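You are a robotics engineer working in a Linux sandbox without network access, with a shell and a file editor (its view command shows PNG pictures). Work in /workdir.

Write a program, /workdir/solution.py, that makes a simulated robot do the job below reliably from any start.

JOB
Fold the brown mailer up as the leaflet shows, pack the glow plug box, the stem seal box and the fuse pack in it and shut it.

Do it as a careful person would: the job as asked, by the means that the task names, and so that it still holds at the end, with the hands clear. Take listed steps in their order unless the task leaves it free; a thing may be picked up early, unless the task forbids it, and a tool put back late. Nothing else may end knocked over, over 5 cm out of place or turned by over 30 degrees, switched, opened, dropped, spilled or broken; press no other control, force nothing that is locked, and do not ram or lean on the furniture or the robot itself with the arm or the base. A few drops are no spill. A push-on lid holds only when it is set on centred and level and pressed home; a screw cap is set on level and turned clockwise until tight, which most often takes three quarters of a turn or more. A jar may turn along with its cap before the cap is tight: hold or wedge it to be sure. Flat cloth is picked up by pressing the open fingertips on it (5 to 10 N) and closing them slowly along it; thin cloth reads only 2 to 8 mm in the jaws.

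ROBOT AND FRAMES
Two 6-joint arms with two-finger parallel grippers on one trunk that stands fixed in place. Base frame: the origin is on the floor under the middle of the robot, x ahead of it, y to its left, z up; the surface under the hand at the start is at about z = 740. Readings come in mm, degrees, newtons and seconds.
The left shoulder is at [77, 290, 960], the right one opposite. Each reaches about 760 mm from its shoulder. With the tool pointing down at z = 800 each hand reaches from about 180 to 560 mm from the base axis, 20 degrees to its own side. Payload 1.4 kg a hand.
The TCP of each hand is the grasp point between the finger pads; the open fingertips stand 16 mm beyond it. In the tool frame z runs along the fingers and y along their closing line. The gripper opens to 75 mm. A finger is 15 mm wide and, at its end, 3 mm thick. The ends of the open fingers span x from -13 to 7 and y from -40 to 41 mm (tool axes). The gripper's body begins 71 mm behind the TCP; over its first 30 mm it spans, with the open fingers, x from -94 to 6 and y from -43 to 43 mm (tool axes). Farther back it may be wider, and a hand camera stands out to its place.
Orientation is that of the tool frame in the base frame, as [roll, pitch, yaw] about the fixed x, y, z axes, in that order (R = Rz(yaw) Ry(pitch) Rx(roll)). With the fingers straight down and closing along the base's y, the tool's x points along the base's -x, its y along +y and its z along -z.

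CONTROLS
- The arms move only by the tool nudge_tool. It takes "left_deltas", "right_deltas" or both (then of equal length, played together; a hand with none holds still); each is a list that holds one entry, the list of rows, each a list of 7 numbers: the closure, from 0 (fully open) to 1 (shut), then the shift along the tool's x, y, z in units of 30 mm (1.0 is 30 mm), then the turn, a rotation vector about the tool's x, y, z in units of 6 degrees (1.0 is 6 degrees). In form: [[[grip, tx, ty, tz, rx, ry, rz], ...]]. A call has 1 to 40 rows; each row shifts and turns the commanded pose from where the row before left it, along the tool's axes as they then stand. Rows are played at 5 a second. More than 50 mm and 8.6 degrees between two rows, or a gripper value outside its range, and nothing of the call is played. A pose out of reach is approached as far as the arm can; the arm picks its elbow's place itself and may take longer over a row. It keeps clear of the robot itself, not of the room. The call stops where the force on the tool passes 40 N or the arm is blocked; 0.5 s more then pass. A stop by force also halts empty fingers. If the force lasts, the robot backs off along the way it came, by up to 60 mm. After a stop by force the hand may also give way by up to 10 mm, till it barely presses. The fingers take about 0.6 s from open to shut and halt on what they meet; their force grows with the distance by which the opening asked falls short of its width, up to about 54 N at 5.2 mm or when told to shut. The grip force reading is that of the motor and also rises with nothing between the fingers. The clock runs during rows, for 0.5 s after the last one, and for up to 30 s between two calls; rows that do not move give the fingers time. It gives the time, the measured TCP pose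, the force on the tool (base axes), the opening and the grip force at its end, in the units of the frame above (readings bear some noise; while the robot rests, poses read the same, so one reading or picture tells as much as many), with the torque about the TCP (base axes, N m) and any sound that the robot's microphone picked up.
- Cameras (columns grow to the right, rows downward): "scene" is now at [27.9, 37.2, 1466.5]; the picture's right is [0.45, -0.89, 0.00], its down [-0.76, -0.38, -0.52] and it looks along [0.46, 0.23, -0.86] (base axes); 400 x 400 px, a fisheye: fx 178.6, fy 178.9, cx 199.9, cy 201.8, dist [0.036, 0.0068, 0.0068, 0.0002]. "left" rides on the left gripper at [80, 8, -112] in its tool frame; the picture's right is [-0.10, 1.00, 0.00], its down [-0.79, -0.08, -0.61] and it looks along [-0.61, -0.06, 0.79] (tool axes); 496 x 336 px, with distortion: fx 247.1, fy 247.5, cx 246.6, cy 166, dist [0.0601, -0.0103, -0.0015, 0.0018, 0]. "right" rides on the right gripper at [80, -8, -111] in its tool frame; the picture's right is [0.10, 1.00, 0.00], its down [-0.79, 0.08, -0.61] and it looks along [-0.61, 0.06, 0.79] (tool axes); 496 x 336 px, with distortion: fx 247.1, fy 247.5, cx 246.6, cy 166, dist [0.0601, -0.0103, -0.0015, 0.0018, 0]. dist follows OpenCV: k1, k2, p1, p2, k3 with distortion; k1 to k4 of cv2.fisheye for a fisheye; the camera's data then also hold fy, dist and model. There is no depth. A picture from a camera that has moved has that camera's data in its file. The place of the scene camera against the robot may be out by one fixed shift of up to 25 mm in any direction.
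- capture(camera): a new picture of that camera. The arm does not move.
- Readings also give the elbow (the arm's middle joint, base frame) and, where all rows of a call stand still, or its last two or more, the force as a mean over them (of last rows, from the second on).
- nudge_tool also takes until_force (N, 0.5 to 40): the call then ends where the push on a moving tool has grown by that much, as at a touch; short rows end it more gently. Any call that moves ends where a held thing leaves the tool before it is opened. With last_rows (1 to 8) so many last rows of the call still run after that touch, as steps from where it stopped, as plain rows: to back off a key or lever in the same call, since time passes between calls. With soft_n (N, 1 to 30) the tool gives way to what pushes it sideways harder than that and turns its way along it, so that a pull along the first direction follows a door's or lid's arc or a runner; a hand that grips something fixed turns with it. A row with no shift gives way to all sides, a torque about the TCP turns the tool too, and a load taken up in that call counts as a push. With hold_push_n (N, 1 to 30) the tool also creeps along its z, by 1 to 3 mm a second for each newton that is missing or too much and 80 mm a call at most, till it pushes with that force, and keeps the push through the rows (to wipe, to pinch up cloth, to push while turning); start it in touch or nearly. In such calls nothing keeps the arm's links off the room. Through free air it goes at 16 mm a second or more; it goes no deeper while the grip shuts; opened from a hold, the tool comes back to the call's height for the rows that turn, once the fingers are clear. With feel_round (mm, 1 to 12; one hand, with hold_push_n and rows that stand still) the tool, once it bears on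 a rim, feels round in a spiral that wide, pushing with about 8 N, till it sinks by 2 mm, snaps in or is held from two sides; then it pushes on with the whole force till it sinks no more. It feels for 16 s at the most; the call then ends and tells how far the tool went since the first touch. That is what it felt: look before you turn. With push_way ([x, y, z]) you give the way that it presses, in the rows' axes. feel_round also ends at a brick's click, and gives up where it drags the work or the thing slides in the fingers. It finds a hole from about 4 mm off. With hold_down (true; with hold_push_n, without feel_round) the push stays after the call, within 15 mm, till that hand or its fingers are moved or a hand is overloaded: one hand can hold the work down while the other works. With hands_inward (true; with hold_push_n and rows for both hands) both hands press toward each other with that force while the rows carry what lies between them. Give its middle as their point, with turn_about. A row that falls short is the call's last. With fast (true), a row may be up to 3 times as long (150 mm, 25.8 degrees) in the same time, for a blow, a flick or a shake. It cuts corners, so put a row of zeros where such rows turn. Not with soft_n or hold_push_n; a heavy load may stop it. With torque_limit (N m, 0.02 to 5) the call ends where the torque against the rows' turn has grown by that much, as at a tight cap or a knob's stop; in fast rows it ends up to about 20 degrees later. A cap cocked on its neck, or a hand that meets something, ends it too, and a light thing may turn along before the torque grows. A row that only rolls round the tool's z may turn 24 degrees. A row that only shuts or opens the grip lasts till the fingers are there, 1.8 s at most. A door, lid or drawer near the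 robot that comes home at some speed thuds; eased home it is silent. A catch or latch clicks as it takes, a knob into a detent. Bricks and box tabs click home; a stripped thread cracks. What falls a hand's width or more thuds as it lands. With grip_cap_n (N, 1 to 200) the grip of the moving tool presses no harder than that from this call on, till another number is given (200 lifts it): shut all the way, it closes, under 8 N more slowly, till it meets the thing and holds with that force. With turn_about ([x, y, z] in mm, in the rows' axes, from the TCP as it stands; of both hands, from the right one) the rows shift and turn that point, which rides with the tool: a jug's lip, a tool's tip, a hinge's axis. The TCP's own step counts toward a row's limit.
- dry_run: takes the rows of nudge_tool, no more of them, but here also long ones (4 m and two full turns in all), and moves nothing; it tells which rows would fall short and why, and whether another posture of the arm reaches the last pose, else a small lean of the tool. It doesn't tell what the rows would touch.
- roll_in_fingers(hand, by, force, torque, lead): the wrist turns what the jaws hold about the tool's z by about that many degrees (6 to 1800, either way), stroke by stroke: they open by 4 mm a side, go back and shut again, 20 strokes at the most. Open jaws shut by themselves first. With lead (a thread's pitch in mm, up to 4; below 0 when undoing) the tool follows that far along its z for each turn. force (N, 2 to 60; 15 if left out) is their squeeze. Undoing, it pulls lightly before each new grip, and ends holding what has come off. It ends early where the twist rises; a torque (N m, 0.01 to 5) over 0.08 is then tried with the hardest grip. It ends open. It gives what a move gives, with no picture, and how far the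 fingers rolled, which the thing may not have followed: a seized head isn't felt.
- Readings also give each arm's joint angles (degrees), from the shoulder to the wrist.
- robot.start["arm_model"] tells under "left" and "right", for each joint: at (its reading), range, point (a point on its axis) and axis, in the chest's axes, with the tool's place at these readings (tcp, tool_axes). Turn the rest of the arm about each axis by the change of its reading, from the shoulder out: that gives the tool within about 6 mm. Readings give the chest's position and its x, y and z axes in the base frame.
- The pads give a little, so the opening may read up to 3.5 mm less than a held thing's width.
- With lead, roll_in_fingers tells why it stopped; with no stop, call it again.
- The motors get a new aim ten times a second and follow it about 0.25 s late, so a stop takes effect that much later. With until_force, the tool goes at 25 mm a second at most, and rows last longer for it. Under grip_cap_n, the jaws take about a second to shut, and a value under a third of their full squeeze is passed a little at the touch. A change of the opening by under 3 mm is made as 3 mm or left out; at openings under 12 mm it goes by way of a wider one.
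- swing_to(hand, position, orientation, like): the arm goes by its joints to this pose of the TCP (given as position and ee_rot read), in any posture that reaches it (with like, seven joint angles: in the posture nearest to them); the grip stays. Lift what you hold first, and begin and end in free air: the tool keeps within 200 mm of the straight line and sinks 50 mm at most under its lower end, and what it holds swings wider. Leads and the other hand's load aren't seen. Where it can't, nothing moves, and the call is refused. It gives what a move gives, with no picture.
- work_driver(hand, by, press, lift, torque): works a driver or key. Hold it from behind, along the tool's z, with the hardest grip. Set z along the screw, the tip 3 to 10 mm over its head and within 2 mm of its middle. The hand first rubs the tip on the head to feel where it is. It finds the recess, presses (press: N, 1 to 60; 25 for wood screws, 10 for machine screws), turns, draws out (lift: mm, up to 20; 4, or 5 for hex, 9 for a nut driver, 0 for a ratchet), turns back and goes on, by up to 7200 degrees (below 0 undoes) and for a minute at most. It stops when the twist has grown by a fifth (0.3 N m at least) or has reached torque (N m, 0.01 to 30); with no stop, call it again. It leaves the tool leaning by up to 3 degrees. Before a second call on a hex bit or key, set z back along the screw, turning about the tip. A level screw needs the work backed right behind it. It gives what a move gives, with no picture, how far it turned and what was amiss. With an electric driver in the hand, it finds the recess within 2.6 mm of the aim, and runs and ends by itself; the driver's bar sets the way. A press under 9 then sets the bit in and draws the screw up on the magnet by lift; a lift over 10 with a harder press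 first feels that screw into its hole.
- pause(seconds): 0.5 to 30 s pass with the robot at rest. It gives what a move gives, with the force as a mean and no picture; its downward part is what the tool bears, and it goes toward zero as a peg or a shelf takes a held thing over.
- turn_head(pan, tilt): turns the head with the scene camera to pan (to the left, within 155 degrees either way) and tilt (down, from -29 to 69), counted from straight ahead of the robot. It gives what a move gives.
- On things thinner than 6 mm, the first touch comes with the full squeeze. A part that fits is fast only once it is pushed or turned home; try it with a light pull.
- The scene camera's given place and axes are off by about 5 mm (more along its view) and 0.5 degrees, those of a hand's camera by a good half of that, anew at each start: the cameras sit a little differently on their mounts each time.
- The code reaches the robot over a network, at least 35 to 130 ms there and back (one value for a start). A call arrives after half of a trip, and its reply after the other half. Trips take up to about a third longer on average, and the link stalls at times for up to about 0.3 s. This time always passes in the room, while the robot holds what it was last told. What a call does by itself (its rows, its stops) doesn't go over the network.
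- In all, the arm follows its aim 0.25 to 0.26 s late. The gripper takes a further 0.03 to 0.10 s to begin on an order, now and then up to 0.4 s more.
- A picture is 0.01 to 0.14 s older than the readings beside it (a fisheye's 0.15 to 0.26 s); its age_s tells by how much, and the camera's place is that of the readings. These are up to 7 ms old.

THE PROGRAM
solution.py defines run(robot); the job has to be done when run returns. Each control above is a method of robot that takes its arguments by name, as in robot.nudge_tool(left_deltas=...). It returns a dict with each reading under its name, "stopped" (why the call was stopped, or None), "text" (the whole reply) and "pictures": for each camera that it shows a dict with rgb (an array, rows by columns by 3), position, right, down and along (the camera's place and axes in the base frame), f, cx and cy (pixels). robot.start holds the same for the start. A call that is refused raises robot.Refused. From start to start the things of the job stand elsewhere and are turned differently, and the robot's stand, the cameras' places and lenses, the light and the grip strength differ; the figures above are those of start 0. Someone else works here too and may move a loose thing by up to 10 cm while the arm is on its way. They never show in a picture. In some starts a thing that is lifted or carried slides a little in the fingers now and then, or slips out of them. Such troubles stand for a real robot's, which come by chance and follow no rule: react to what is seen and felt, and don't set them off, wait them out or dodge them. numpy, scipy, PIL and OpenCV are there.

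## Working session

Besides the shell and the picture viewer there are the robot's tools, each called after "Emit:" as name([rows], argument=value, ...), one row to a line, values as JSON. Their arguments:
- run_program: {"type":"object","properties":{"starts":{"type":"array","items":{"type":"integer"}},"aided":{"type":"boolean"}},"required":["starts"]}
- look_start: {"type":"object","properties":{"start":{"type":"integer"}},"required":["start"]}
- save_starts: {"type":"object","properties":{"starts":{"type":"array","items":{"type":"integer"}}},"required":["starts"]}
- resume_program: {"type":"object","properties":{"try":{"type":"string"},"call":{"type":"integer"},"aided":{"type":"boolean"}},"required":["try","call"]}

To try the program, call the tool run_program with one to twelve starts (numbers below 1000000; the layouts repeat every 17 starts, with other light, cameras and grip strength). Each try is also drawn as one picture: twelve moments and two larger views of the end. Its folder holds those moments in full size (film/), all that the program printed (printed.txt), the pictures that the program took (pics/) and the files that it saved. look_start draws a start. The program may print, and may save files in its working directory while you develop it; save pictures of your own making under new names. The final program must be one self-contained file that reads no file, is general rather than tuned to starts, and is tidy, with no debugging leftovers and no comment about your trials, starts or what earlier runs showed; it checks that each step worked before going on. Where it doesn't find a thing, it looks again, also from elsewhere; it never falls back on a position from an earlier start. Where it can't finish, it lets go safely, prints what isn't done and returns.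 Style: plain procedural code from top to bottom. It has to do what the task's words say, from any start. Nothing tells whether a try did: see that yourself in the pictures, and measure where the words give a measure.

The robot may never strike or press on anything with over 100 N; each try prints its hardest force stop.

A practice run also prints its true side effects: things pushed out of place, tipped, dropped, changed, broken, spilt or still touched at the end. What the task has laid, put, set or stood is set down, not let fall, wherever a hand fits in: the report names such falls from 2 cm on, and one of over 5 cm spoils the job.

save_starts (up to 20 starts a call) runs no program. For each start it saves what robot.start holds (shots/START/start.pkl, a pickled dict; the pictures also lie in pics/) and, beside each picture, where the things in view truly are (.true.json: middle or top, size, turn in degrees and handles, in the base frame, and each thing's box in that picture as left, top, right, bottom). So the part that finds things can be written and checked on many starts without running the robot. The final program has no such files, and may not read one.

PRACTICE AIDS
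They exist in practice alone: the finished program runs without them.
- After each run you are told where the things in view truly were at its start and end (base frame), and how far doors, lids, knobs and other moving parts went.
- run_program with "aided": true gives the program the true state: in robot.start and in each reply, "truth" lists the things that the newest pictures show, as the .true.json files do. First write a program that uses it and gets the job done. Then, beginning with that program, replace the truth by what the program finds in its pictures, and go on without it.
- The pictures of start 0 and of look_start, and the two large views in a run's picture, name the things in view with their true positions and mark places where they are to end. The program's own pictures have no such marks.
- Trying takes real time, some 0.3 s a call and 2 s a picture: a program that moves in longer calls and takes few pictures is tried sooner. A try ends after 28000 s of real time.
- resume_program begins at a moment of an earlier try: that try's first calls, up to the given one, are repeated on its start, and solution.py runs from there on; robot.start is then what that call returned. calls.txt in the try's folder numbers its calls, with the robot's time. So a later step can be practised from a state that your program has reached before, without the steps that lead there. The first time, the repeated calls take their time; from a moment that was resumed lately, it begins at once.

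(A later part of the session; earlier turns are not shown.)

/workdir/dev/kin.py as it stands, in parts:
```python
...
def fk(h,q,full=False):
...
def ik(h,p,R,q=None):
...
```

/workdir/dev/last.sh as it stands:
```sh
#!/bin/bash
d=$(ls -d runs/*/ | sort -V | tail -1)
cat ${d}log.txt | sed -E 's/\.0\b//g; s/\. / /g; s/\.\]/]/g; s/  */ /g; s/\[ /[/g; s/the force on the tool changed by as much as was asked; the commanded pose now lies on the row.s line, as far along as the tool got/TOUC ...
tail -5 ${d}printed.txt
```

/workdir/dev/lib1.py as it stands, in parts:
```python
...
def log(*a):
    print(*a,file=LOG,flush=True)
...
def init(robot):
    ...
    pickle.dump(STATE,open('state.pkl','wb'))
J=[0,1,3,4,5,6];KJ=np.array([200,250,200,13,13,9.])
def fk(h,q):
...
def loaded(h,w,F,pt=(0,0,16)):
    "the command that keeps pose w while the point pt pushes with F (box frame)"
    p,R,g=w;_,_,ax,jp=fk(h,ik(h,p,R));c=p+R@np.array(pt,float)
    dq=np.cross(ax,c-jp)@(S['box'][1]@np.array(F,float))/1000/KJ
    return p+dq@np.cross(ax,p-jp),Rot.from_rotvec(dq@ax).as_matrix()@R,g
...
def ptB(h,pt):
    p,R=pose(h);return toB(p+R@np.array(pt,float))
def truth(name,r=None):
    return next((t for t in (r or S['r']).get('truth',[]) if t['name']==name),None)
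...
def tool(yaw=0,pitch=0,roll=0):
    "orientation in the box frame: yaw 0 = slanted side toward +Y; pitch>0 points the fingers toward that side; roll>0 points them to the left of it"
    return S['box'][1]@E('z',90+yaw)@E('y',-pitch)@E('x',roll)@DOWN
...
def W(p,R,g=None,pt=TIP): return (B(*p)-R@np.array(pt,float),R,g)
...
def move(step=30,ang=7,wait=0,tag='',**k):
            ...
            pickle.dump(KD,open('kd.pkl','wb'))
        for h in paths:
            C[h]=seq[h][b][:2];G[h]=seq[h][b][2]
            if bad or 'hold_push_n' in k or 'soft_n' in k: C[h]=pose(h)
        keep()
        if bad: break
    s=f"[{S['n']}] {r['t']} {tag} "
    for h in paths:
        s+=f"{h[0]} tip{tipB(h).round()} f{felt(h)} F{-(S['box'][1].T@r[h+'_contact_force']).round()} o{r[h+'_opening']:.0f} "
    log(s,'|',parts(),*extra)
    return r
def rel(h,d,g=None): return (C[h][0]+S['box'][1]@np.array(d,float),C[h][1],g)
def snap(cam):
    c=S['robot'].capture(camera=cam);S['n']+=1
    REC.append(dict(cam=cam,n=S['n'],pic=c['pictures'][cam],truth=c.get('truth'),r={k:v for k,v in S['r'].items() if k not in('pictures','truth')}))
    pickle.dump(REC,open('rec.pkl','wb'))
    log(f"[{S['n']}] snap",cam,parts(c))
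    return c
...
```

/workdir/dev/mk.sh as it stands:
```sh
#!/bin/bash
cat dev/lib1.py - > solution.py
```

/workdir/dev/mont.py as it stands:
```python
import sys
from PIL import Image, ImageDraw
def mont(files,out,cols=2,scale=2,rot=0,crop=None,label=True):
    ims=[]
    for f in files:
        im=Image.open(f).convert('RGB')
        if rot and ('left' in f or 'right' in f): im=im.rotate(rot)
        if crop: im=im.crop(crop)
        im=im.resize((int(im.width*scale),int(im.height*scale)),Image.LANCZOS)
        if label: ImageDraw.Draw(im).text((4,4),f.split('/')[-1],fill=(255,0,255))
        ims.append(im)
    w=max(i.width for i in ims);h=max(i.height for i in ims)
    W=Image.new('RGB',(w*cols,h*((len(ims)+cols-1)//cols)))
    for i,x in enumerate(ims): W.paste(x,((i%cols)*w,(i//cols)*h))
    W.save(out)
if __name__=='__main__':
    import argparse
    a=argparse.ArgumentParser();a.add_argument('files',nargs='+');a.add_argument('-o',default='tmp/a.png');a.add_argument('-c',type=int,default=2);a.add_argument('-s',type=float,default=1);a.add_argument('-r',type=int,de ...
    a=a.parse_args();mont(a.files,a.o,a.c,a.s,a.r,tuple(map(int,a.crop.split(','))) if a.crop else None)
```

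```bash
cd /workdir; dev/last.sh; d=$(ls -d runs/*/ | sort -V | tail -1); python3 dev/mont.py ${d}pics/0[01][1-9]_left.png ${d}pics/0[1-3]0_left.png -c 2 -s 2.5 --crop 130,70,370,230
```

```text
[2] snap scene box [378, 36, 741] -103 
[3] 6.1 l tip[-40 -130 43] f[-0.4 0.9 -2.1] F[-0 -1 -2] o30 r tip[-18 27 42] f[-2 -0.7 -2.9] F[-4 3 -1] o0 | box [378, 36, 741] -103 
[4] 7.3 r tip[-17 28 10] f[-2.2 -0.6 -2.9] F[-1 0 -1] o0 | box [378, 36, 741] -103 
[5] 8.5 --- pitch 0 lam 10 Fr 7 step 5 l tip[-40 -127 13] f[-0.3 0.7 -1.6] F[0 -0 -2] o30 | box [378, 36, 741] -103 
[6] 11.1 l tip[-40 -127 -1] f[0 0 0] F[2 2 -1] o30 | box [379, 36, 742] -103 stopped in row 10 (left hand): TOUCH
z -4.019668863226343
[7] 14.2 l tip[-41 -125 -1] f[-0.5 1.4 -1.8] F[-0 4 -2] o30 r tip[-11 19 -4] f[-0.6 -2 -18.7] F[-4 -3 -31] o0 | box [379, 36, 741] -103 
[8] 16.2 l tip[-40 -123 -1] f[-0.4 7.9 0.7] F[3 11 -1] o31 | box [379, 36, 741] -103 
[9] 17 l tip[-39 -123 0] f[0.4 6.9 5.3] F[2 12 -0] o31 | box [379, 36, 741] -103 
[10] snap left box [379, 36, 741] -103 
[11] 17.8 5 l tip[-39 -123 2] f[1 5.8 10.4] F[-1 10 4] o31 | box [379, 36, 741] -103 F=2
[12] 18.6 8 l tip[-34 -104 12] f[-0.2 4.1 1.1] F[-1 0 2] o30 | box [379, 36, 741] -103 
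[13] 19.6 12 l tip[-26 -84 21] f[-0.5 -0.7 1.8] F[-1 -1 2] o30 | box [379, 36, 741] -103 
[14] 20.8 l tip[-39 -137 38] f[0.3 -1.6 2 ] F[-2 -2 3] o30 r tip[-17 25 7] f[-3.5 -0.7 -7.4] F[-4 3 -7] o0 | box [379, 36, 741] -103 
[15] 21.7 --- pitch 0 lam 10 Fr 11 step 5 l tip[-42 -129 12] f[0.2 -0.1 -0.3] F[2 2 -2] o30 | box [379, 36, 741] -103 
[16] 24.3 l tip[-41 -126 0] f[0 0 0] F[-0 1 -3] o30 | box [379, 36, 742] -103 stopped in row 10 (left hand): TOUCH
z -2.3861232211087327
[17] 27.4 l tip[-39 -117 1] f[-0 -0.6 0.9] F[1 2 -2] o30 r tip[-11 19 -3] f[-0.7 -3.6 -19.7] F[-3 -4 -27] o0 | box [379, 36, 741] -103 
[18] 30.2 l tip[-20 -69 11] f[-0.5 0.1 2.4] F[0 1 -2] o30 | box [379, 36, 741] -103 
[19] 31 l tip[-18 -68 12] f[-0.2 -2.5 7.2] F[-2 -0 1] o30 | box [379, 36, 741] -103 
[20] snap left box [379, 36, 741] -103 
[21] 31.8 5 l tip[-17 -67 16] f[-0.3 -3.1 8.2] F[0 0 3] o30 | box [379, 36, 741] -103 
[22] 32.6 8 l tip[-18 -66 20] f[-0.3 -2.5 6.3] F[-1 1 3] o30 | box [379, 36, 741] -103 
[23] 33.4 12 l tip[-18 -65 25] f[-0.2 -3.3 7.8] F[-1 0 2] o30 | box [379, 36, 741] -103 
[24] 34.4 18 l tip[-18 -65 31] f[-0.2 -3.4 7.7] F[-1 0 2] o30 | box [379, 36, 741] -103 
[25] 35.4 25 l tip[-22 -67 38] f[0.3 -1.3 5.7] F[-1 1 5] o30 | box [379, 36, 741] -103 
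[26] 36.7 l tip[-39 -135 37] f[0.6 -1.5 4 ] F[-1 -2 2] o30 r tip[-18 26 8] f[-3.7 -0.6 -8.4] F[-3 3 -2] o0 | box [379, 36, 742] -103 Traceback (most recent call last):
  File "/workdir/dev/mont.py", line 19, in <module>
    a=a.parse_args();mont(a.files,a.o,a.c,a.s,a.r,tuple(map(int,a.crop.split(','))) if a.crop else None)
                     ~~~~^^^^^^^^^^^^^^^^^^^^^^^^^^^^^^^^^^^^^^^^^^^^^^^^^^^^^^^^^^^^^^^^^^^^^^^^^^^^^^^
  File "/workdir/dev/mont.py", line 6, in mont
    im=Image.open(f).convert('RGB')
       ~~~~~~~~~~^^^
    fp = builtins.open(filename, "rb")
FileNotFoundError: [Errno 2] No such file or directory: 'runs/016_start8/pics/0[1-3]0_left.png'
```

```bash
cd /workdir; d=runs/016_start8/; ls ${d}pics/*left.png; python3 dev/mont.py ${d}pics/010_left.png -c 1 -s 6 --crop 160,90,340,200
```

```text
runs/016_start8/pics/000_left.png
runs/016_start8/pics/012_left.png
runs/016_start8/pics/024_left.pngTraceback (most recent call last):
  File "/workdir/dev/mont.py", line 19, in <module>
    a=a.parse_args();mont(a.files,a.o,a.c,a.s,a.r,tuple(map(int,a.crop.split(','))) if a.crop else None)
                     ~~~~^^^^^^^^^^^^^^^^^^^^^^^^^^^^^^^^^^^^^^^^^^^^^^^^^^^^^^^^^^^^^^^^^^^^^^^^^^^^^^^
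  File "/workdir/dev/mont.py", line 6, in mont
    im=Image.open(f).convert('RGB')
       ~~~~~~~~~~^^^
    fp = builtins.open(filename, "rb")
FileNotFoundError: [Errno 2] No such file or directory: 'runs/016_start8/pics/010_left.png'
```

View /workdir/tmp/a.png

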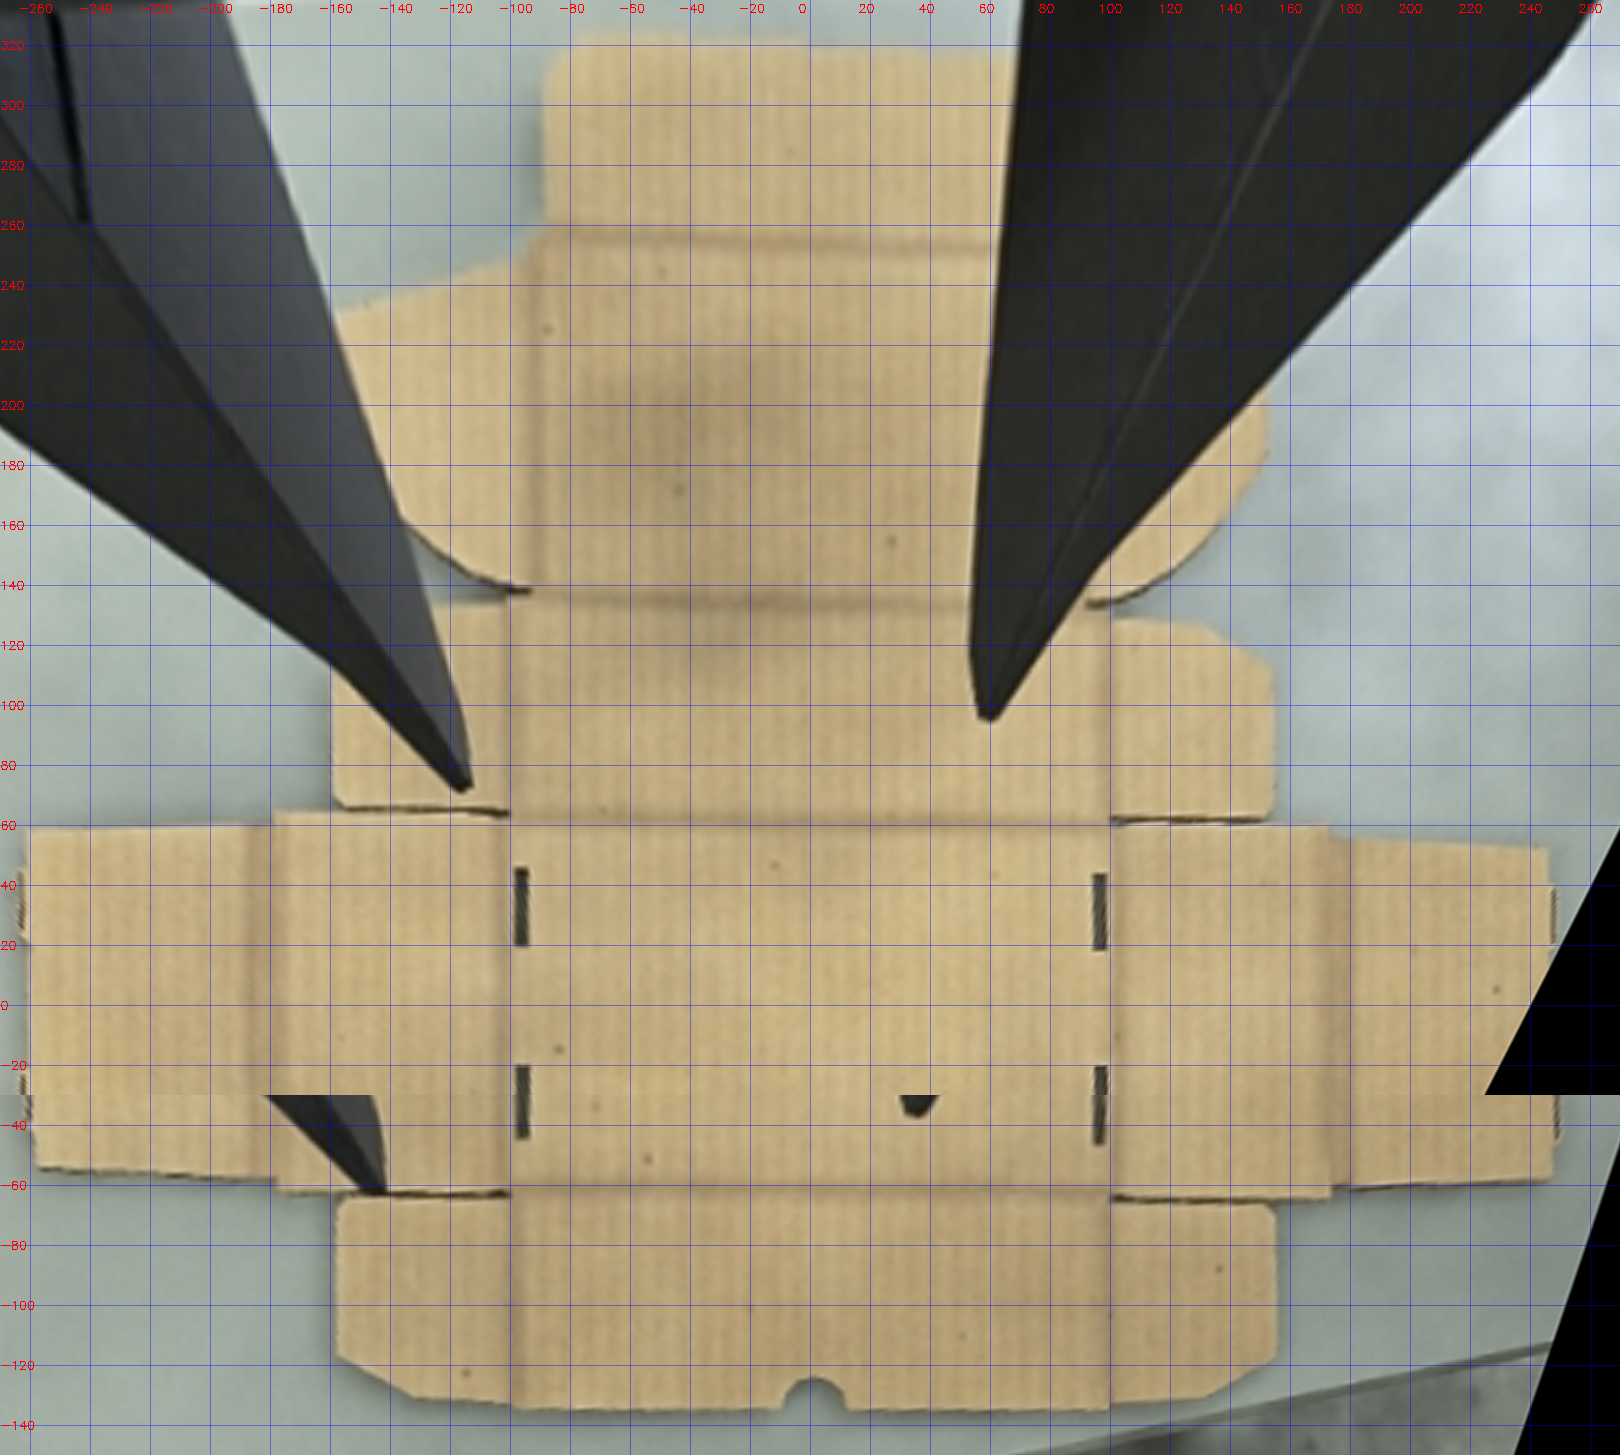

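```bash
cd /workdir; d=runs/016_start8/; python3 dev/mont.py ${d}pics/012_left.png -c 1 -s 4 --crop 160,90,340,200; head -14 ${d}calls.txt
```

```text
1 1.3 s turn_head
2 1.3 s capture
3 6.1 s nudge_tool
4 7.3 s nudge_tool
5 8.5 s nudge_tool
6 11.1 s nudge_tool
7 14.2 s nudge_tool
8 16.2 s nudge_tool
9 17.0 s nudge_tool
10 17.0 s capture
11 17.8 s nudge_tool
12 18.6 s nudge_tool
13 19.6 s nudge_tool
14 20.8 s nudge_tool
```

View /workdir/tmp/a.png

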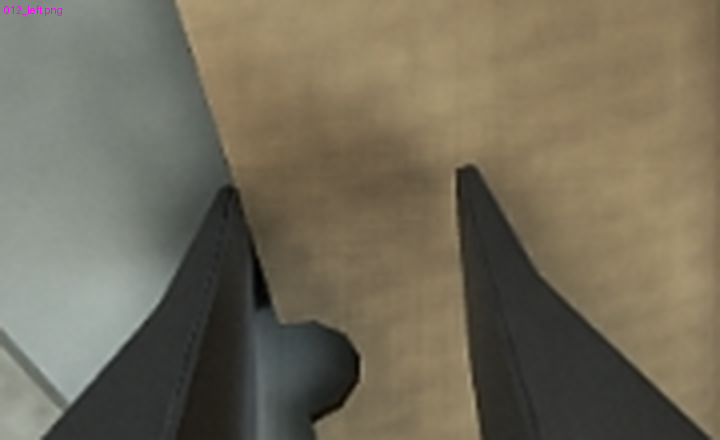

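```bash
cd /workdir; cat > dev/exp_peel.py <<'EOF'
def peel(X,pitch,lam,Fr,amax,step):
    Rl=tool(-90,pitch,lam);pt=(5 if pitch>3 else 0,-15,16);g=1-30/75
    move(left=W((X,-148,10),Rl,g,pt),wait=1,tag=f'--- pitch {pitch} lam {lam} Fr {Fr} step {step}')
    move(left=rel('left',(0,0,-25)),until_force=5,step=2)
    z=ptB('left',pt)[2];log('z',z)
    def P(a,fr,ft,r=76):
        t=np.radians(a);e=np.array([0,-np.cos(t),np.sin(t)]);n=np.array([0,np.sin(t),np.cos(t)])
        return loaded('left',W(np.array([X,-61.5,z])+r*e,Rl,g,pt),-fr*e+ft*n,pt)
    move(right=loaded('right',W((X+20,25,0),Rh,1),(-4,-Fr*0.5,-20)),left=P(0,0,0),wait=1,step=5)
    move(left=P(0,Fr,0),step=5,wait=0)
    for a in amax:
        move(left=P(a,Fr,1+a/20),step=step,tag=str(a))
    move(left=W((X,-155,35),Rl,g,pt),right=W((X+20,25,1),Rh,1),wait=1)
def run(robot):
    global Rh
    init(robot)
    Rh=tool(0,0,20)
    peel(-40,0,10,12,(3,5,7,9,12,16),5)
    # pad friction: left tip on the front wall, dragged along -Y while the right holds
    Rl=tool(-90,0,0)
    move(left=W((-40,-100,20),Rl,1),right=loaded('right',W((-20,25,0),Rh,1),(-4,0,-25)),wait=1)
    move(left=loaded('left',W((-40,-100,-1),Rl,1),(0,0,-6)),wait=2,step=5)
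    for f in (3,6,9,12,15):
        move(left=loaded('left',W((-40,-100,-1),Rl,1),(0,-f,-6)),wait=2,step=4,tag=f'fr{f}')
EOF
dev/mk.sh < dev/exp_peel.py
```

```text
(no output)
```

Emit:
resume_program(try="016_start8", call=4, aided=true)

```text
start 8: the program ran to its end; ended at 32 s after 18 calls; force stops 1, the hardest at 40 N; side effects: parts mailer is still touched; parts mailer front is still touched; picture: runs/017_start8/film.png
truly, at the start (base frame, mm): brown mailer middle [378.0, 36.0, 741.0], turned -103.0 degrees; glow plug box middle [445.0, 345.0, 748.0], turned -122.0 degrees; brown mailer inside top [382.0, 36.0, 743.0], turned -103.0 degrees; stem seal box middle [462.0, -306.0, 748.0], turned 48.0 degrees; fuse pack middle [590.0, -376.0, 748.0], turned -101.0 degrees; brown mailer front wall middle [283.0, 59.0, 741.0], turned to 0.0 degrees (shut 90.0, open 0.0); brown mailer left front ear middle [313.0, 183.0, 741.0], turned to -0.0 degrees (shut 90.0, open 0.0); brown mailer right front ear middle [255.0, -66.0, 741.0], turned to -0.0 degrees (shut 90.0, open 0.0); brown mailer left outer wall middle [410.0, 173.0, 741.0], turned to 0.0 degrees (shut 90.0, open 0.0); brown mailer left wall top middle [419.0, 212.0, 741.0], turned to 0.0 degrees (shut 90.0, open 0.0); brown mailer right outer wall middle [346.0, -100.0, 741.0], turned to 0.0 degrees (shut 90.0, open 0.0); brown mailer back wall middle [474.0, 14.0, 741.0], turned to -0.0 degrees (shut 90.0, open 0.0); brown mailer left inner wall middle [428.0, 250.0, 741.0], turned to 0.0 degrees (shut 90.0, open 0.0); brown mailer right wall top middle [337.0, -139.0, 741.0], turned to 0.0 degrees (shut 90.0, open 0.0); brown mailer left back ear middle [501.0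, 139.0, 741.0], turned to 0.0 degrees (shut 90.0, open 0.0); brown mailer right back ear middle [443.0, -110.0, 741.0], turned to 0.0 degrees (shut 90.0, open 0.0)
truly, at the end (base frame, mm): brown mailer middle [378.0, 38.0, 741.0], turned -103.0 degrees; glow plug box middle [445.0, 346.0, 748.0], turned -122.0 degrees; brown mailer inside top [382.0, 37.0, 743.0], turned -103.0 degrees; stem seal box middle [462.0, -306.0, 748.0], turned 48.0 degrees; fuse pack middle [590.0, -376.0, 748.0], turned -101.0 degrees; brown mailer front wall middle [283.0, 60.0, 741.0], turned to -0.0 degrees (shut 90.0, open 0.0); brown mailer back wall middle [474.0, 16.0, 741.0], turned to -0.0 degrees (shut 90.0, open 0.0); brown mailer left front ear middle [313.0, 184.0, 742.0], turned to 0.0 degrees (shut 90.0, open 0.0); brown mailer left back ear middle [501.0, 140.0, 742.0], turned to 0.0 degrees (shut 90.0, open 0.0); brown mailer left outer wall middle [410.0, 174.0, 742.0], turned to 0.0 degrees (shut 90.0, open 0.0); brown mailer right back ear middle [443.0, -108.0, 742.0], turned to 0.0 degrees (shut 90.0, open 0.0); brown mailer lid middle [567.0, -6.0, 742.0], turned to 0.0 degrees (shut 90.0, open 0.0); brown mailer right outer wall middle [346.0, -98.0, 742.0], turned to 0.0 degrees (shut 90.0, open 0.0); brown mailer right front ear middle [255.0, -64.0, 742.0], turned to 0.0 degrees (shut 90.0, open 0.0); brown mailer left wall top middle [419.0, 213.0, 742.0], turned to 0.0 degrees (shut 90.0, open 0.0); brown mailer left lid wing middle [594.0, 110.0, 742.0], turned to 0.0 degrees (shut 90.0, open 0.0)
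truly, parts that move: brown mailer front wall turns from 90 (shut) to 0 (open) degrees: 0 at the start, 0 to 5.5 on the way, -0 at the end; brown mailer left front ear turns from 90 (shut) to 0 (open) degrees: -0 at the start, -0 to -0 on the way, 0 at the end; brown mailer right front ear turns from 90 (shut) to 0 (open) degrees: -0 at the start, -0 to -0 on the way, 0 at the end; brown mailer left outer wall turns from 90 (shut) to 0 (open) degrees: 0 at the start, 0 to 0 on the way, 0 at the end; brown mailer left wall top turns from 90 (shut) to 0 (open) degrees: 0 at the start, 0 to 0 on the way, 0 at the end; brown mailer right outer wall turns from 90 (shut) to 0 (open) degrees: 0 at the start, 0 to 0 on the way, 0 at the end; brown mailer back wall turns from 90 (shut) to 0 (open) degrees: -0 at the start, -0 to -0 on the way, -0 at the end; brown mailer left inner wall turns from 90 (shut) to 0 (open) degrees: 0 at the start, 0 to 0 on the way, 0 at the end
```

```bash
cd /workdir; dev/last.sh
```

```text
[1] 8.4 --- pitch 0 lam 10 Fr 12 step 5 l tip[-41 -133 12] f[0.4 -0.6 2.9] F[-0 -1 -2] o30 | box [378, 36, 741] -103 
[2] 11 l tip[-42 -132 -1] f[0 0 0] F[-0 1 -1] o30 | box [378, 36, 741] -103 stopped in row 10 (left hand): TOUCH
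z -3.982439778174694
[3] 14 l tip[-41 -127 -2] f[-0.3 1 -1.2] F[-1 3 -4] o30 r tip[-14 17 -4] f[-4.2 -5.2 -19.4] F[-11 -6 -34] o0 | box [378, 37, 741] -103 
[4] 16.9 l tip[-39 -123 -2] f[0.3 12 2.9] F[-1 20 -16] o31 | box [378, 37, 741] -103 
[5] 17.7 3 l tip[-38 -123 -2] f[1.8 9.3 13.8] F[-2 17 -12] o31 | box [378, 37, 741] -103 
[6] 18.5 5 l tip[-38 -123 -1] f[2.4 7.9 19 ] F[-1 17 -4] o31 | box [378, 37, 741] -103 
[7] 19.3 7 l tip[-38 -123 1] f[2.3 7.7 19.6] F[-2 13 2] o32 | box [378, 37, 741] -103 F=1
[8] 20.1 9 l tip[-38 -123 3] f[2.3 7.4 20.1] F[0 15 4] o31 | box [378, 37, 741] -103 F=3
[9] 20.9 12 l tip[-38 -122 6] f[2.6 7 21.5] F[2 15 4] o31 | box [378, 37, 741] -103 F=6
[10] 22 16 l tip[-30 -98 16] f[0 0 0] F[0 0 -1] o30 | box [378, 38, 741] -103 stops so far: 1, the hardest at 40 N stopped in row 1 (right hand): the force on the tool passed its limit at 40 N (the readings are from after the stop); the commanded pose is now the measured one
[11] 23.2 l tip[-44 -150 37] f[-0 2.6 -1.3] F[-2 -2 0] o30 r tip[-32 43 25] f[-6.7 -3.3 -18.3] F[-0 -0 2] o0 | box [378, 38, 742] -103 stops so far: 1, the hardest at 40 N
[12] 24.4 l tip[-46 -111 17] f[1.4 1.5 6.3] F[1 1 -2] o0 r tip[-22 43 6] f[-6.5 -2.3 -29.4] F[-1 -1 -16] o0 | box [378, 38, 741] -103 stops so far: 1, the hardest at 40 N
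[13] 26.3 l tip[-48 -117 -1] f[0.4 2.5 -6.6] F[-2 1 -20] o0 | box [378, 38, 741] -103 stops so far: 1, the hardest at 40 N
[14] 28.1 fr3 l tip[-49 -119 -0] f[0.3 -0.2 -8.7] F[-3 -0 -19] o0 | box [378, 38, 741] -103 stops so far: 1, the hardest at 40 N
[15] 29.5 fr6 l tip[-50 -122 -2] f[0 0 0] F[-3 -4 -24] o0 | box [378, 38, 741] -103 left hand out of reach, approached as far as the arm can: row 4 (row 4: the arm would meet the other arm; short by 5 mm and 1 degrees) stops so far: 1, the hardest at 40 N
[16] 30.5 fr9 l tip[-51 -122 -1] f[0 0 0] F[-2 -1 -22] o0 | box [378, 38, 741] -103 left hand out of reach, approached as far as the arm can: row 2 (row 2: the arm would meet the other arm; short by 4 mm and 1 degrees) stops so far: 1, the hardest at 40 N
[17] 31.3 fr12 l tip[-51 -122 -1] f[0 0 0] F[-2 -3 -22] o0 | box [378, 38, 741] -103 left hand out of reach, approached as far as the arm can: row 1 (row 1: the arm would meet the other arm; short by 4 mm and 1 degrees) stops so far: 1, the hardest at 40 N
[18] 32 fr15 l tip[-51 -122 -1] f[0 0 0] F[-3 -1 -23] o0 | box [378, 38, 741] -103 left hand out of reach, approached as far as the arm can: row 1 (row 1: the arm would meet the other arm; short by 4 mm and 1 degrees) stops so far: 1, the hardest at 40 N
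```

```bash
cd /workdir; cat > dev/fitk.py <<'EOF'
import sys,pickle,numpy as np
sys.path.insert(0,'dev')
from kin import *
import PIL.Image, PIL.ImageDraw
np.set_printoptions(precision=2,suppress=True,linewidth=170)
D=[]
for f in sys.argv[1:]:
    f,_,n=f.partition(':');d=pickle.load(open(f,'rb'));D+=d[:int(n)] if n else d
A=[];T=[];H=[]
for h,(pc,Rc),(p,R),q,F,M,w in D:
    q=np.array(q)[J]
    qc,e,_=ik(h,pc,Rc,q);qm,e,_=ik(h,p,R,q)
    c,Tq,ax,pt=fk(h,qm,True)
    Jm=np.vstack([np.cross(ax,c-pt).T/1000,ax.T])
    tau=-Jm.T@np.r_[F,M]
    A.append(qc-qm);T.append(tau);H.append(h)
A=np.array(A);T=np.array(T)
im=PIL.Image.new('RGB',(1200,700),'white');d=PIL.ImageDraw.Draw(im)
for i in range(6):
    k=np.polyfit(np.radians(A[:,i]),T[:,i],1);res=T[:,i]-np.polyval(k,np.radians(A[:,i]))
    ox,oy=(i%3)*400+200,(i//3)*350+175;sx=180/np.abs(A[:,i]).max();sy=160/np.abs(T[:,i]).max()
    d.line([ox-190,oy,ox+190,oy],fill='gray');d.line([ox,oy-170,ox,oy+170],fill='gray')
    d.text((ox-190,oy-170),f'j{i} K={k[0]:.0f} max dq {np.abs(A[:,i]).max():.1f} max tau {np.abs(T[:,i]).max():.1f}',fill='black')
    for a,t,h in zip(A[:,i],T[:,i],H): d.ellipse([ox+a*sx-2,oy-t*sy-2,ox+a*sx+2,oy-t*sy+2],fill='red' if h=='left' else 'blue')
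im.save('tmp/a.png')
EOF
python3 dev/fitk.py runs/014_start8/kd.pkl runs/016_start8/kd.pkl runs/017_start8/kd.pkl:9
```

```text
(no output)
```

View /workdir/tmp/a.png

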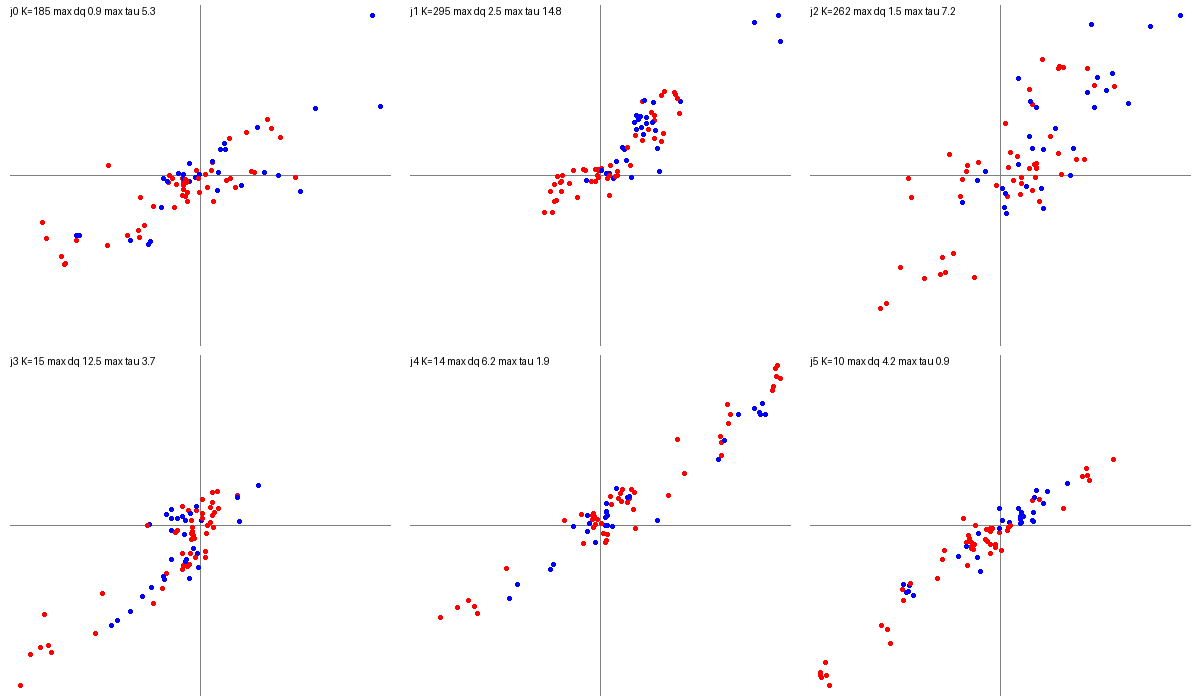

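```bash
cd /workdir; sed -i 's/KJ=np.array(\[200,250,200,13,13,9.\])/KJ=np.array([380,400,400,15,14,10.])/' dev/lib1.py
sed -i "s/ f{felt(h)} F/ F/" dev/lib1.py
cat > dev/exp_peel.py <<'EOF'
def peel(X,pitch,lam,Fr,amax,step):
    Rl=tool(-90,pitch,lam);pt=(5 if pitch>3 else 0,-15,16);g=1-30/75
    move(left=W((X,-148,10),Rl,g,pt),wait=1,tag=f'--- pitch {pitch} lam {lam} Fr {Fr} step {step}')
    move(left=rel('left',(0,0,-25)),until_force=5,step=2)
    z=ptB('left',pt)[2];log('z',z)
    def P(a,fr,ft,r=76):
        t=np.radians(a);e=np.array([0,-np.cos(t),np.sin(t)]);n=np.array([0,np.sin(t),np.cos(t)])
        return loaded('left',W(np.array([X,-61.5,z])+r*e,Rl,g,pt),-fr*e+ft*n,pt)
    move(right=loaded('right',W((X+30,35,-1),Rh,1),(-3,-Fr*0.4,-18)),left=P(0,0,0),wait=1,step=5)
    move(left=P(0,Fr,0),step=5,wait=0)
    move(left=[P(a,Fr,1+a/20) for a in np.linspace(0,amax,step+1)[1:]],step=45)
    move(left=W((X,-155,35),Rl,g,pt),right=W((X+30,35,1),Rh,1),wait=1)
    return truth('brown mailer front wall')['now']>3
def run(robot):
    global Rh
    init(robot)
    Rh=tool(0,0,20)
    peel(-40,0,10,7,30,2) or peel(-40,0,18,7,30,2) or peel(-40,0,18,11,30,1)
EOF
dev/mk.sh < dev/exp_peel.py
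```

```text
(no output)
```

Emit:
resume_program(try="016_start8", call=4, aided=true)

```text
start 8: the program ran to its end; ended at 38 s after 18 calls; force stops 0; side effects: none; picture: runs/018_start8/film.png
truly, at the start (base frame, mm): brown mailer middle [378.0, 36.0, 741.0], turned -103.0 degrees; glow plug box middle [445.0, 345.0, 748.0], turned -122.0 degrees; brown mailer inside top [382.0, 36.0, 743.0], turned -103.0 degrees; stem seal box middle [462.0, -306.0, 748.0], turned 48.0 degrees; fuse pack middle [590.0, -376.0, 748.0], turned -101.0 degrees; brown mailer front wall middle [283.0, 59.0, 741.0], turned to 0.0 degrees (shut 90.0, open 0.0); brown mailer left front ear middle [313.0, 183.0, 741.0], turned to -0.0 degrees (shut 90.0, open 0.0); brown mailer right front ear middle [255.0, -66.0, 741.0], turned to -0.0 degrees (shut 90.0, open 0.0); brown mailer left outer wall middle [410.0, 173.0, 741.0], turned to 0.0 degrees (shut 90.0, open 0.0); brown mailer left wall top middle [419.0, 212.0, 741.0], turned to 0.0 degrees (shut 90.0, open 0.0); brown mailer right outer wall middle [346.0, -100.0, 741.0], turned to 0.0 degrees (shut 90.0, open 0.0); brown mailer back wall middle [474.0, 14.0, 741.0], turned to -0.0 degrees (shut 90.0, open 0.0); brown mailer left inner wall middle [428.0, 250.0, 741.0], turned to 0.0 degrees (shut 90.0, open 0.0); brown mailer right wall top middle [337.0, -139.0, 741.0], turned to 0.0 degrees (shut 90.0, open 0.0); brown mailer left back ear middle [501.0, 139.0, 741.0], turned to 0.0 degrees (shut 90.0, open 0.0); brown mailer right back ear middle [443.0, -110.0, 741.0], turned to 0.0 degrees (shut 90.0, open 0.0)
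truly, at the end (base frame, mm): brown mailer middle [380.0, 36.0, 742.0], turned -103.0 degrees; glow plug box middle [445.0, 345.0, 748.0], turned -122.0 degrees; brown mailer inside top [384.0, 35.0, 743.0], turned -103.0 degrees; stem seal box middle [462.0, -306.0, 748.0], turned 48.0 degrees; fuse pack middle [590.0, -376.0, 748.0], turned -101.0 degrees; brown mailer back wall middle [476.0, 13.0, 742.0], turned to 0.0 degrees (shut 90.0, open 0.0); brown mailer front wall middle [285.0, 59.0, 742.0], turned to -0.0 degrees (shut 90.0, open 0.0); brown mailer left front ear middle [316.0, 183.0, 742.0], turned to 0.0 degrees (shut 90.0, open 0.0); brown mailer left back ear middle [504.0, 138.0, 742.0], turned to 0.0 degrees (shut 90.0, open 0.0); brown mailer left outer wall middle [413.0, 172.0, 742.0], turned to 0.0 degrees (shut 90.0, open 0.0); brown mailer right back ear middle [445.0, -110.0, 742.0], turned to 0.0 degrees (shut 90.0, open 0.0); brown mailer right outer wall middle [348.0, -100.0, 742.0], turned to 0.0 degrees (shut 90.0, open 0.0); brown mailer lid middle [569.0, -9.0, 742.0], turned to -0.0 degrees (shut 90.0, open 0.0); brown mailer right front ear middle [257.0, -65.0, 742.0], turned to 0.0 degrees (shut 90.0, open 0.0); brown mailer left wall top middle [422.0, 211.0, 742.0], turned to -0.0 degrees (shut 90.0, open 0.0); brown mailer right wall top middle [338.0, -139.0, 742.0], turned to -0.0 degrees (shut 90.0, open 0.0)
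truly, parts that move: brown mailer front wall turns from 90 (shut) to 0 (open) degrees: 0 at the start, 0 to 1 on the way, -0 at the end; brown mailer left front ear turns from 90 (shut) to 0 (open) degrees: -0 at the start, -0 to -0 on the way, 0 at the end; brown mailer right front ear turns from 90 (shut) to 0 (open) degrees: -0 at the start, -0 to -0 on the way, 0 at the end; brown mailer left outer wall turns from 90 (shut) to 0 (open) degrees: 0 at the start, 0 to 0 on the way, 0 at the end; brown mailer left wall top turns from 90 (shut) to 0 (open) degrees: 0 at the start, 0 to 0 on the way, -0 at the end; brown mailer right outer wall turns from 90 (shut) to 0 (open) degrees: 0 at the start, 0 to 0 on the way, 0 at the end; brown mailer back wall turns from 90 (shut) to 0 (open) degrees: -0 at the start, -0 to -0 on the way, 0 at the end; brown mailer left inner wall turns from 90 (shut) to 0 (open) degrees: 0 at the start, 0 to 0 on the way, 0 at the end
```

```bash
cd /workdir; dev/last.sh
```

```text
[1] 8.5 --- pitch 0 lam 10 Fr 7 step 2 l tip[-41 -134 12] F[-0 -0 -2] o30 | box [378, 36, 741] -103 
[2] 11 l tip[-42 -133 -1] F[0 1 -1] o30 | box [378, 36, 741] -103 stopped in row 10 (left hand): TOUCH
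z -3.982439778174694
[3] 13.4 l tip[-41 -127 -1] F[2 3 -0] o30 r tip[-15 25 4] F[-3 2 -20] o0 | box [378, 36, 741] -103 
[4] 15.2 l tip[-39 -125 -1] F[0 10 -3] o31 | box [378, 36, 741] -103 
[5] 16.2 l tip[-25 -83 40] F[-1 0 2] o30 | box [379, 36, 741] -103 
[6] 17.4 l tip[-38 -137 37] F[-2 -2 2] o30 r tip[-16 28 8] F[-2 3 -5] o0 | box [379, 36, 741] -103 
[7] 18.6 --- pitch 0 lam 18 Fr 7 step 2 l tip[-40 -133 16] F[2 -2 -2] o30 | box [379, 36, 741] -103 
[8] 21.6 l tip[-41 -132 -1] F[-2 -0 -1] o30 | box [379, 36, 741] -103 stopped in row 12 (left hand): the force on the tool changed by as much as was asked (hand on the robot's body); the commanded pose now lies on the row's line, as far along as the tool got
z -5.962613237524806
[9] 23.6 l tip[-41 -131 -2] F[0 8 -13] o30 r tip[-16 25 5] F[-2 -4 -18] o0 | box [379, 36, 741] -103 
[10] 25.4 l tip[-38 -124 -1] F[-0 8 -4] o31 | box [379, 36, 741] -103 
[11] 26.4 l tip[-27 -89 41] F[0 -1 2] o30 | box [379, 36, 741] -103 
[12] 27.5 l tip[-36 -133 41] F[-1 -4 2] o30 r tip[-17 28 9] F[-0 -1 -3] o0 | box [379, 36, 741] -103 
[13] 28.5 --- pitch 0 lam 18 Fr 11 step 1 l tip[-40 -133 16] F[0 -0 -3] o30 | box [379, 36, 741] -103 
[14] 31.2 l tip[-41 -134 -1] F[-3 0 -2] o30 | box [379, 36, 741] -103 stopped in row 11 (left hand): TOUCH
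z -5.952128939786803
[15] 33.2 l tip[-37 -124 0] F[1 3 -2] o30 r tip[-15 24 5] F[-3 -2 -16] o0 | box [379, 36, 741] -103 
[16] 35.6 l tip[-36 -121 -0] F[-2 16 -22] o31 | box [380, 36, 742] -103 
[17] 36.4 l tip[-19 -76 48] F[-1 -1 2] o30 | box [380, 36, 741] -103 
[18] 37.8 l tip[-36 -132 42] F[0 -3 2] o30 r tip[-17 30 9] F[-1 1 -1] o0 | box [380, 36, 742] -103 
```

```bash
cd /workdir; cat > dev/exp_peel.py <<'EOF'
def peel(s,Y,lam,Fr,amax,n):
    h,o=('left','right') if s<0 else ('right','left')
    R=tool(0,0,s*lam);pt=(0,-s*15,16);g=1-30/75;Rh=tool(0,0 if Y<0 else 15,-s*20)
    H=(-s*0,Y*0.9)
    move(**{h:W((s*169,Y,45),R,g,pt),o:W((*H,45),Rh,1)})
    move(**{h:W((s*169,Y,10),R,g,pt),o:W((*H,8),Rh,1)},wait=1,tag=f'--- lam {lam} Fr {Fr} n {n}')
    move(**{h:rel(h,(0,0,-25))},until_force=5,step=2)
    z=ptB(h,pt)[2];log('z',z)
    def P(a,fr,ft,r=57):
        t=np.radians(a);e=np.array([s*np.cos(t),0,np.sin(t)]);n=np.array([-s*np.sin(t),0,np.cos(t)])
        return loaded(h,W(np.array([s*100,Y,z])+r*e,R,g,pt),-fr*e+ft*n,pt)
    move(**{o:loaded(o,W((*H,-1),Rh,1),(s*Fr*0.4,0,-18)),h:P(0,0,0)},wait=1,step=5)
    move(**{h:P(0,Fr,0)},step=5,wait=0)
    if n>20:
        for a in range(5,amax,5): move(**{h:P(a,Fr,0.5)},tag=str(a))
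    else: move(**{h:[P(a,Fr,0.5) for a in np.linspace(0,amax,n+1)[1:]]},step=45)
    move(**{h:W((s*180,Y,65),R,g,pt),o:W((*H,65),Rh,1)},wait=1)
def run(robot):
    init(robot)
    move(right=rel('right',(30,0,50)))
    peel(-1,-92,10,2.5,60,8)
    peel(1,-92,10,5,60,8)
    peel(1,90,10,5,60,30)
    peel(-1,90,10,9,60,8)
    snap('scene')
EOF
dev/mk.sh < dev/exp_peel.py
```

```text
(no output)
```

Emit:
resume_program(try="016_start8", call=4, aided=true)

```text
start 8: the program ran to its end; ended at 66 s after 40 calls; force stops 0; side effects: none; picture: runs/019_start8/film.png
truly, at the start (base frame, mm): brown mailer middle [378.0, 36.0, 741.0], turned -103.0 degrees; glow plug box middle [445.0, 345.0, 748.0], turned -122.0 degrees; brown mailer inside top [382.0, 36.0, 743.0], turned -103.0 degrees; stem seal box middle [462.0, -306.0, 748.0], turned 48.0 degrees; fuse pack middle [590.0, -376.0, 748.0], turned -101.0 degrees; brown mailer front wall middle [283.0, 59.0, 741.0], turned to 0.0 degrees (shut 90.0, open 0.0); brown mailer left front ear middle [313.0, 183.0, 741.0], turned to -0.0 degrees (shut 90.0, open 0.0); brown mailer right front ear middle [255.0, -66.0, 741.0], turned to -0.0 degrees (shut 90.0, open 0.0); brown mailer left outer wall middle [410.0, 173.0, 741.0], turned to 0.0 degrees (shut 90.0, open 0.0); brown mailer left wall top middle [419.0, 212.0, 741.0], turned to 0.0 degrees (shut 90.0, open 0.0); brown mailer right outer wall middle [346.0, -100.0, 741.0], turned to 0.0 degrees (shut 90.0, open 0.0); brown mailer back wall middle [474.0, 14.0, 741.0], turned to -0.0 degrees (shut 90.0, open 0.0); brown mailer left inner wall middle [428.0, 250.0, 741.0], turned to 0.0 degrees (shut 90.0, open 0.0); brown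 mailer right wall top middle [337.0, -139.0, 741.0], turned to 0.0 degrees (shut 90.0, open 0.0); brown mailer left back ear middle [501.0, 139.0, 741.0], turned to 0.0 degrees (shut 90.0, open 0.0); brown mailer right back ear middle [443.0, -110.0, 741.0], turned to 0.0 degrees (shut 90.0, open 0.0)
truly, at the end (base frame, mm): brown mailer middle [378.0, 36.0, 742.0], turned -103.0 degrees; glow plug box middle [445.0, 345.0, 748.0], turned -122.0 degrees; brown mailer inside top [382.0, 35.0, 743.0], turned -103.0 degrees; stem seal box middle [462.0, -306.0, 748.0], turned 48.0 degrees; fuse pack middle [590.0, -376.0, 748.0], turned -101.0 degrees; brown mailer back wall middle [474.0, 14.0, 742.0], turned to 0.0 degrees (shut 90.0, open 0.0); brown mailer left back ear middle [500.0, 137.0, 752.0], turned to 21.2 degrees (shut 90.0, open 0.0); brown mailer left wall top middle [418.0, 211.0, 742.0], turned to -0.0 degrees (shut 90.0, open 0.0); brown mailer left outer wall middle [409.0, 172.0, 742.0], turned to 0.0 degrees (shut 90.0, open 0.0); brown mailer left inner wall middle [427.0, 249.0, 742.0], turned to -0.0 degrees (shut 90.0, open 0.0); brown mailer right back ear middle [443.0, -110.0, 742.0], turned to 0.8 degrees (shut 90.0, open 0.0); brown mailer left lid wing middle [594.0, 108.0, 742.0], turned to 0.0 degrees (shut 90.0, open 0.0); brown mailer lid middle [567.0, -8.0, 742.0], turned to -0.0 degrees (shut 90.0, open 0.0); brown mailer right outer wall middle [346.0, -101.0, 742.0], turned to 0.0 degrees (shut 90.0, open 0.0); brown mailer right lid wing middle [541.0, -124.0, 742.0], turned to 0.0 degrees (shut 90.0, open 0.0); brown mailer front wall middle [283.0, 58.0, 742.0], turned to 0.0 degrees (shut 90.0, open 0.0)
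truly, parts that move: brown mailer front wall turns from 90 (shut) to 0 (open) degrees: 0 at the start, 0 to 0 on the way, 0 at the end; brown mailer left front ear turns from 90 (shut) to 0 (open) degrees: -0 at the start, -0 to 0.1 on the way, 0.1 at the end; brown mailer right front ear turns from 90 (shut) to 0 (open) degrees: -0 at the start, -0 to 0.2 on the way, 0.2 at the end; brown mailer left outer wall turns from 90 (shut) to 0 (open) degrees: 0 at the start, 0 to 0 on the way, 0 at the end; brown mailer left wall top turns from 90 (shut) to 0 (open) degrees: 0 at the start, 0 to 0 on the way, -0 at the end; brown mailer right outer wall turns from 90 (shut) to 0 (open) degrees: 0 at the start, 0 to 0 on the way, 0 at the end; brown mailer back wall turns from 90 (shut) to 0 (open) degrees: -0 at the start, -0 to -0 on the way, 0 at the end; brown mailer left inner wall turns from 90 (shut) to 0 (open) degrees: 0 at the start, 0 to 0 on the way, -0 at the end
```

```bash
cd /workdir; dev/last.sh
```

```text
[1] 8.2 r tip[8 31 55] F[2 -3 1] o0 | box [378, 36, 742] -103 
[2] 11.4 l tip[-158 -88 47] F[0 2 -0] o30 r tip[-2 -87 42] F[4 -2 1] o0 | box [378, 36, 742] -103 
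[3] 12.6 --- lam 10 Fr 2.5 n 8 l tip[-157 -91 14] F[0 1 -2] o30 r tip[-1 -89 9] F[-2 -1 -4] o0 | box [378, 37, 742] -103 
[4] 14.9 l tip[-156 -91 3] F[1 2 -3] o30 | box [378, 37, 742] -103 stopped in row 8 (left hand): TOUCH
z 0.8866950771505344
[5] 17 l tip[-144 -92 4] F[1 1 -1] o30 r tip[1 -90 2] F[-7 -2 -29] o0 | box [378, 37, 742] -103 
[6] 18 l tip[-142 -92 4] F[2 -1 -1] o30 | box [378, 37, 742] -103 
[7] 20.2 l tip[-109 -89 52] F[-1 1 2] o30 | box [378, 37, 742] -103 
[8] 21.6 l tip[-161 -91 65] F[-0 0 2] o30 r tip[-2 -85 64] F[1 0 2] o0 | box [378, 36, 742] -103 
[9] 23.3 l tip[-4 -82 47] F[2 2 -0] o0 r tip[148 -100 50] F[3 -1 2] o30 | box [378, 36, 742] -103 
[10] 24.6 --- lam 10 Fr 5 n 8 l tip[-1 -79 11] F[1 0 -2] o0 r tip[151 -97 16] F[-0 1 -2] o30 | box [378, 36, 742] -103 
[11] 26.7 r tip[151 -97 5] F[-0 1 -3] o30 | box [378, 36, 742] -103 stopped in row 8 (right hand): TOUCH
z 2.196606604158319
[12] 28.5 l tip[-3 -80 5] F[5 -0 -29] o0 r tip[144 -95 5] F[-2 1 -2] o30 | box [378, 36, 742] -103 
[13] 30.1 r tip[134 -89 6] F[-2 1 -1] o30 | box [378, 36, 742] -103 
[14] 32.2 r tip[104 -89 53] F[-2 1 1] o30 | box [378, 36, 742] -103 
[15] 33.6 l tip[-2 -75 67] F[0 -1 2] o0 r tip[164 -91 66] F[2 -2 1] o30 | box [378, 36, 742] -103 
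[16] 35.7 l tip[-3 83 52] F[-1 4 -1] o0 r tip[154 90 47] F[-3 3 -1] o30 | box [378, 36, 742] -103 
[17] 36.9 --- lam 10 Fr 5 n 30 l tip[-2 84 15] F[0 1 -1] o0 r tip[155 88 13] F[-0 0 -2] o30 | box [378, 36, 742] -103 
[18] 39.2 r tip[154 89 4] F[1 -2 -3] o30 | box [378, 36, 742] -103 stopped in row 9 (right hand): TOUCH
z 1.0232281560986394
[19] 41.4 l tip[-5 79 4] F[3 3 -20] o0 r tip[141 92 4] F[-3 3 -1] o30 | box [378, 36, 742] -103 
[20] 42.8 r tip[134 92 6] F[-6 4 -2] o30 | box [378, 36, 742] -103 
[21] 43.8 5 r tip[134 91 7] F[-3 -1 2] o30 | box [378, 36, 742] -103 
[22] 44.5 10 r tip[128 93 12] F[0 -1 3] o30 | box [378, 36, 742] -103 
[23] 45.3 15 r tip[125 95 17] F[0 -1 2] o30 | box [378, 36, 742] -103 
[24] 46.1 20 r tip[123 96 21] F[0 -0 3] o30 | box [378, 36, 742] -103 
[25] 46.9 25 r tip[121 96 26] F[1 0 2] o30 | box [378, 36, 742] -103 
[26] 47.6 30 r tip[119 95 30] F[0 -0 2] o30 | box [378, 36, 742] -103 
[27] 48.4 35 r tip[119 94 33] F[-0 -1 2] o30 | box [378, 36, 742] -103 
[28] 49.2 40 r tip[115 94 38] F[-1 -1 1] o30 | box [378, 36, 742] -103 
[29] 50 45 r tip[113 93 41] F[0 -1 2] o30 | box [378, 36, 742] -103 
[30] 50.8 50 r tip[110 93 45] F[-0 0 2] o30 | box [378, 36, 742] -103 
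[31] 51.5 55 r tip[107 92 49] F[-1 0 2] o30 | box [378, 36, 742] -103 
[32] 52.9 l tip[-4 86 66] F[-1 -3 2] o0 r tip[163 89 65] F[3 -4 2] o30 | box [378, 36, 742] -103 
[33] 54.7 l tip[-154 98 53] F[-0 5 -0] o30 r tip[3 73 47] F[-2 2 -1] o0 | box [378, 36, 742] -103 
[34] 55.9 --- lam 10 Fr 9 n 8 l tip[-156 90 19] F[0 1 -1] o30 r tip[-1 76 11] F[-0 1 -2] o0 | box [378, 36, 742] -103 
[35] 58.7 l tip[-155 92 7] F[-0 6 -1] o30 | box [378, 36, 742] -103 stopped in row 11 (left hand): TOUCH
z 4.23208466206745
[36] 60.9 l tip[-144 88 5] F[1 -7 -2] o30 r tip[0 73 5] F[-7 1 -27] o0 | box [378, 36, 742] -103 
[37] 62.6 l tip[-140 88 5] F[7 5 -0] o30 | box [378, 36, 742] -103 
[38] 64.8 l tip[-121 88 49] F[6 -0 -3] o30 | box [378, 36, 742] -103 Lbe=51
[39] 66.2 l tip[-165 89 63] F[0 -3 1] o30 r tip[-1 78 66] F[0 0 2] o0 | box [378, 36, 742] -103 Lbe=21
[40] snap scene box [378, 36, 742] -103 Lbe=21
```

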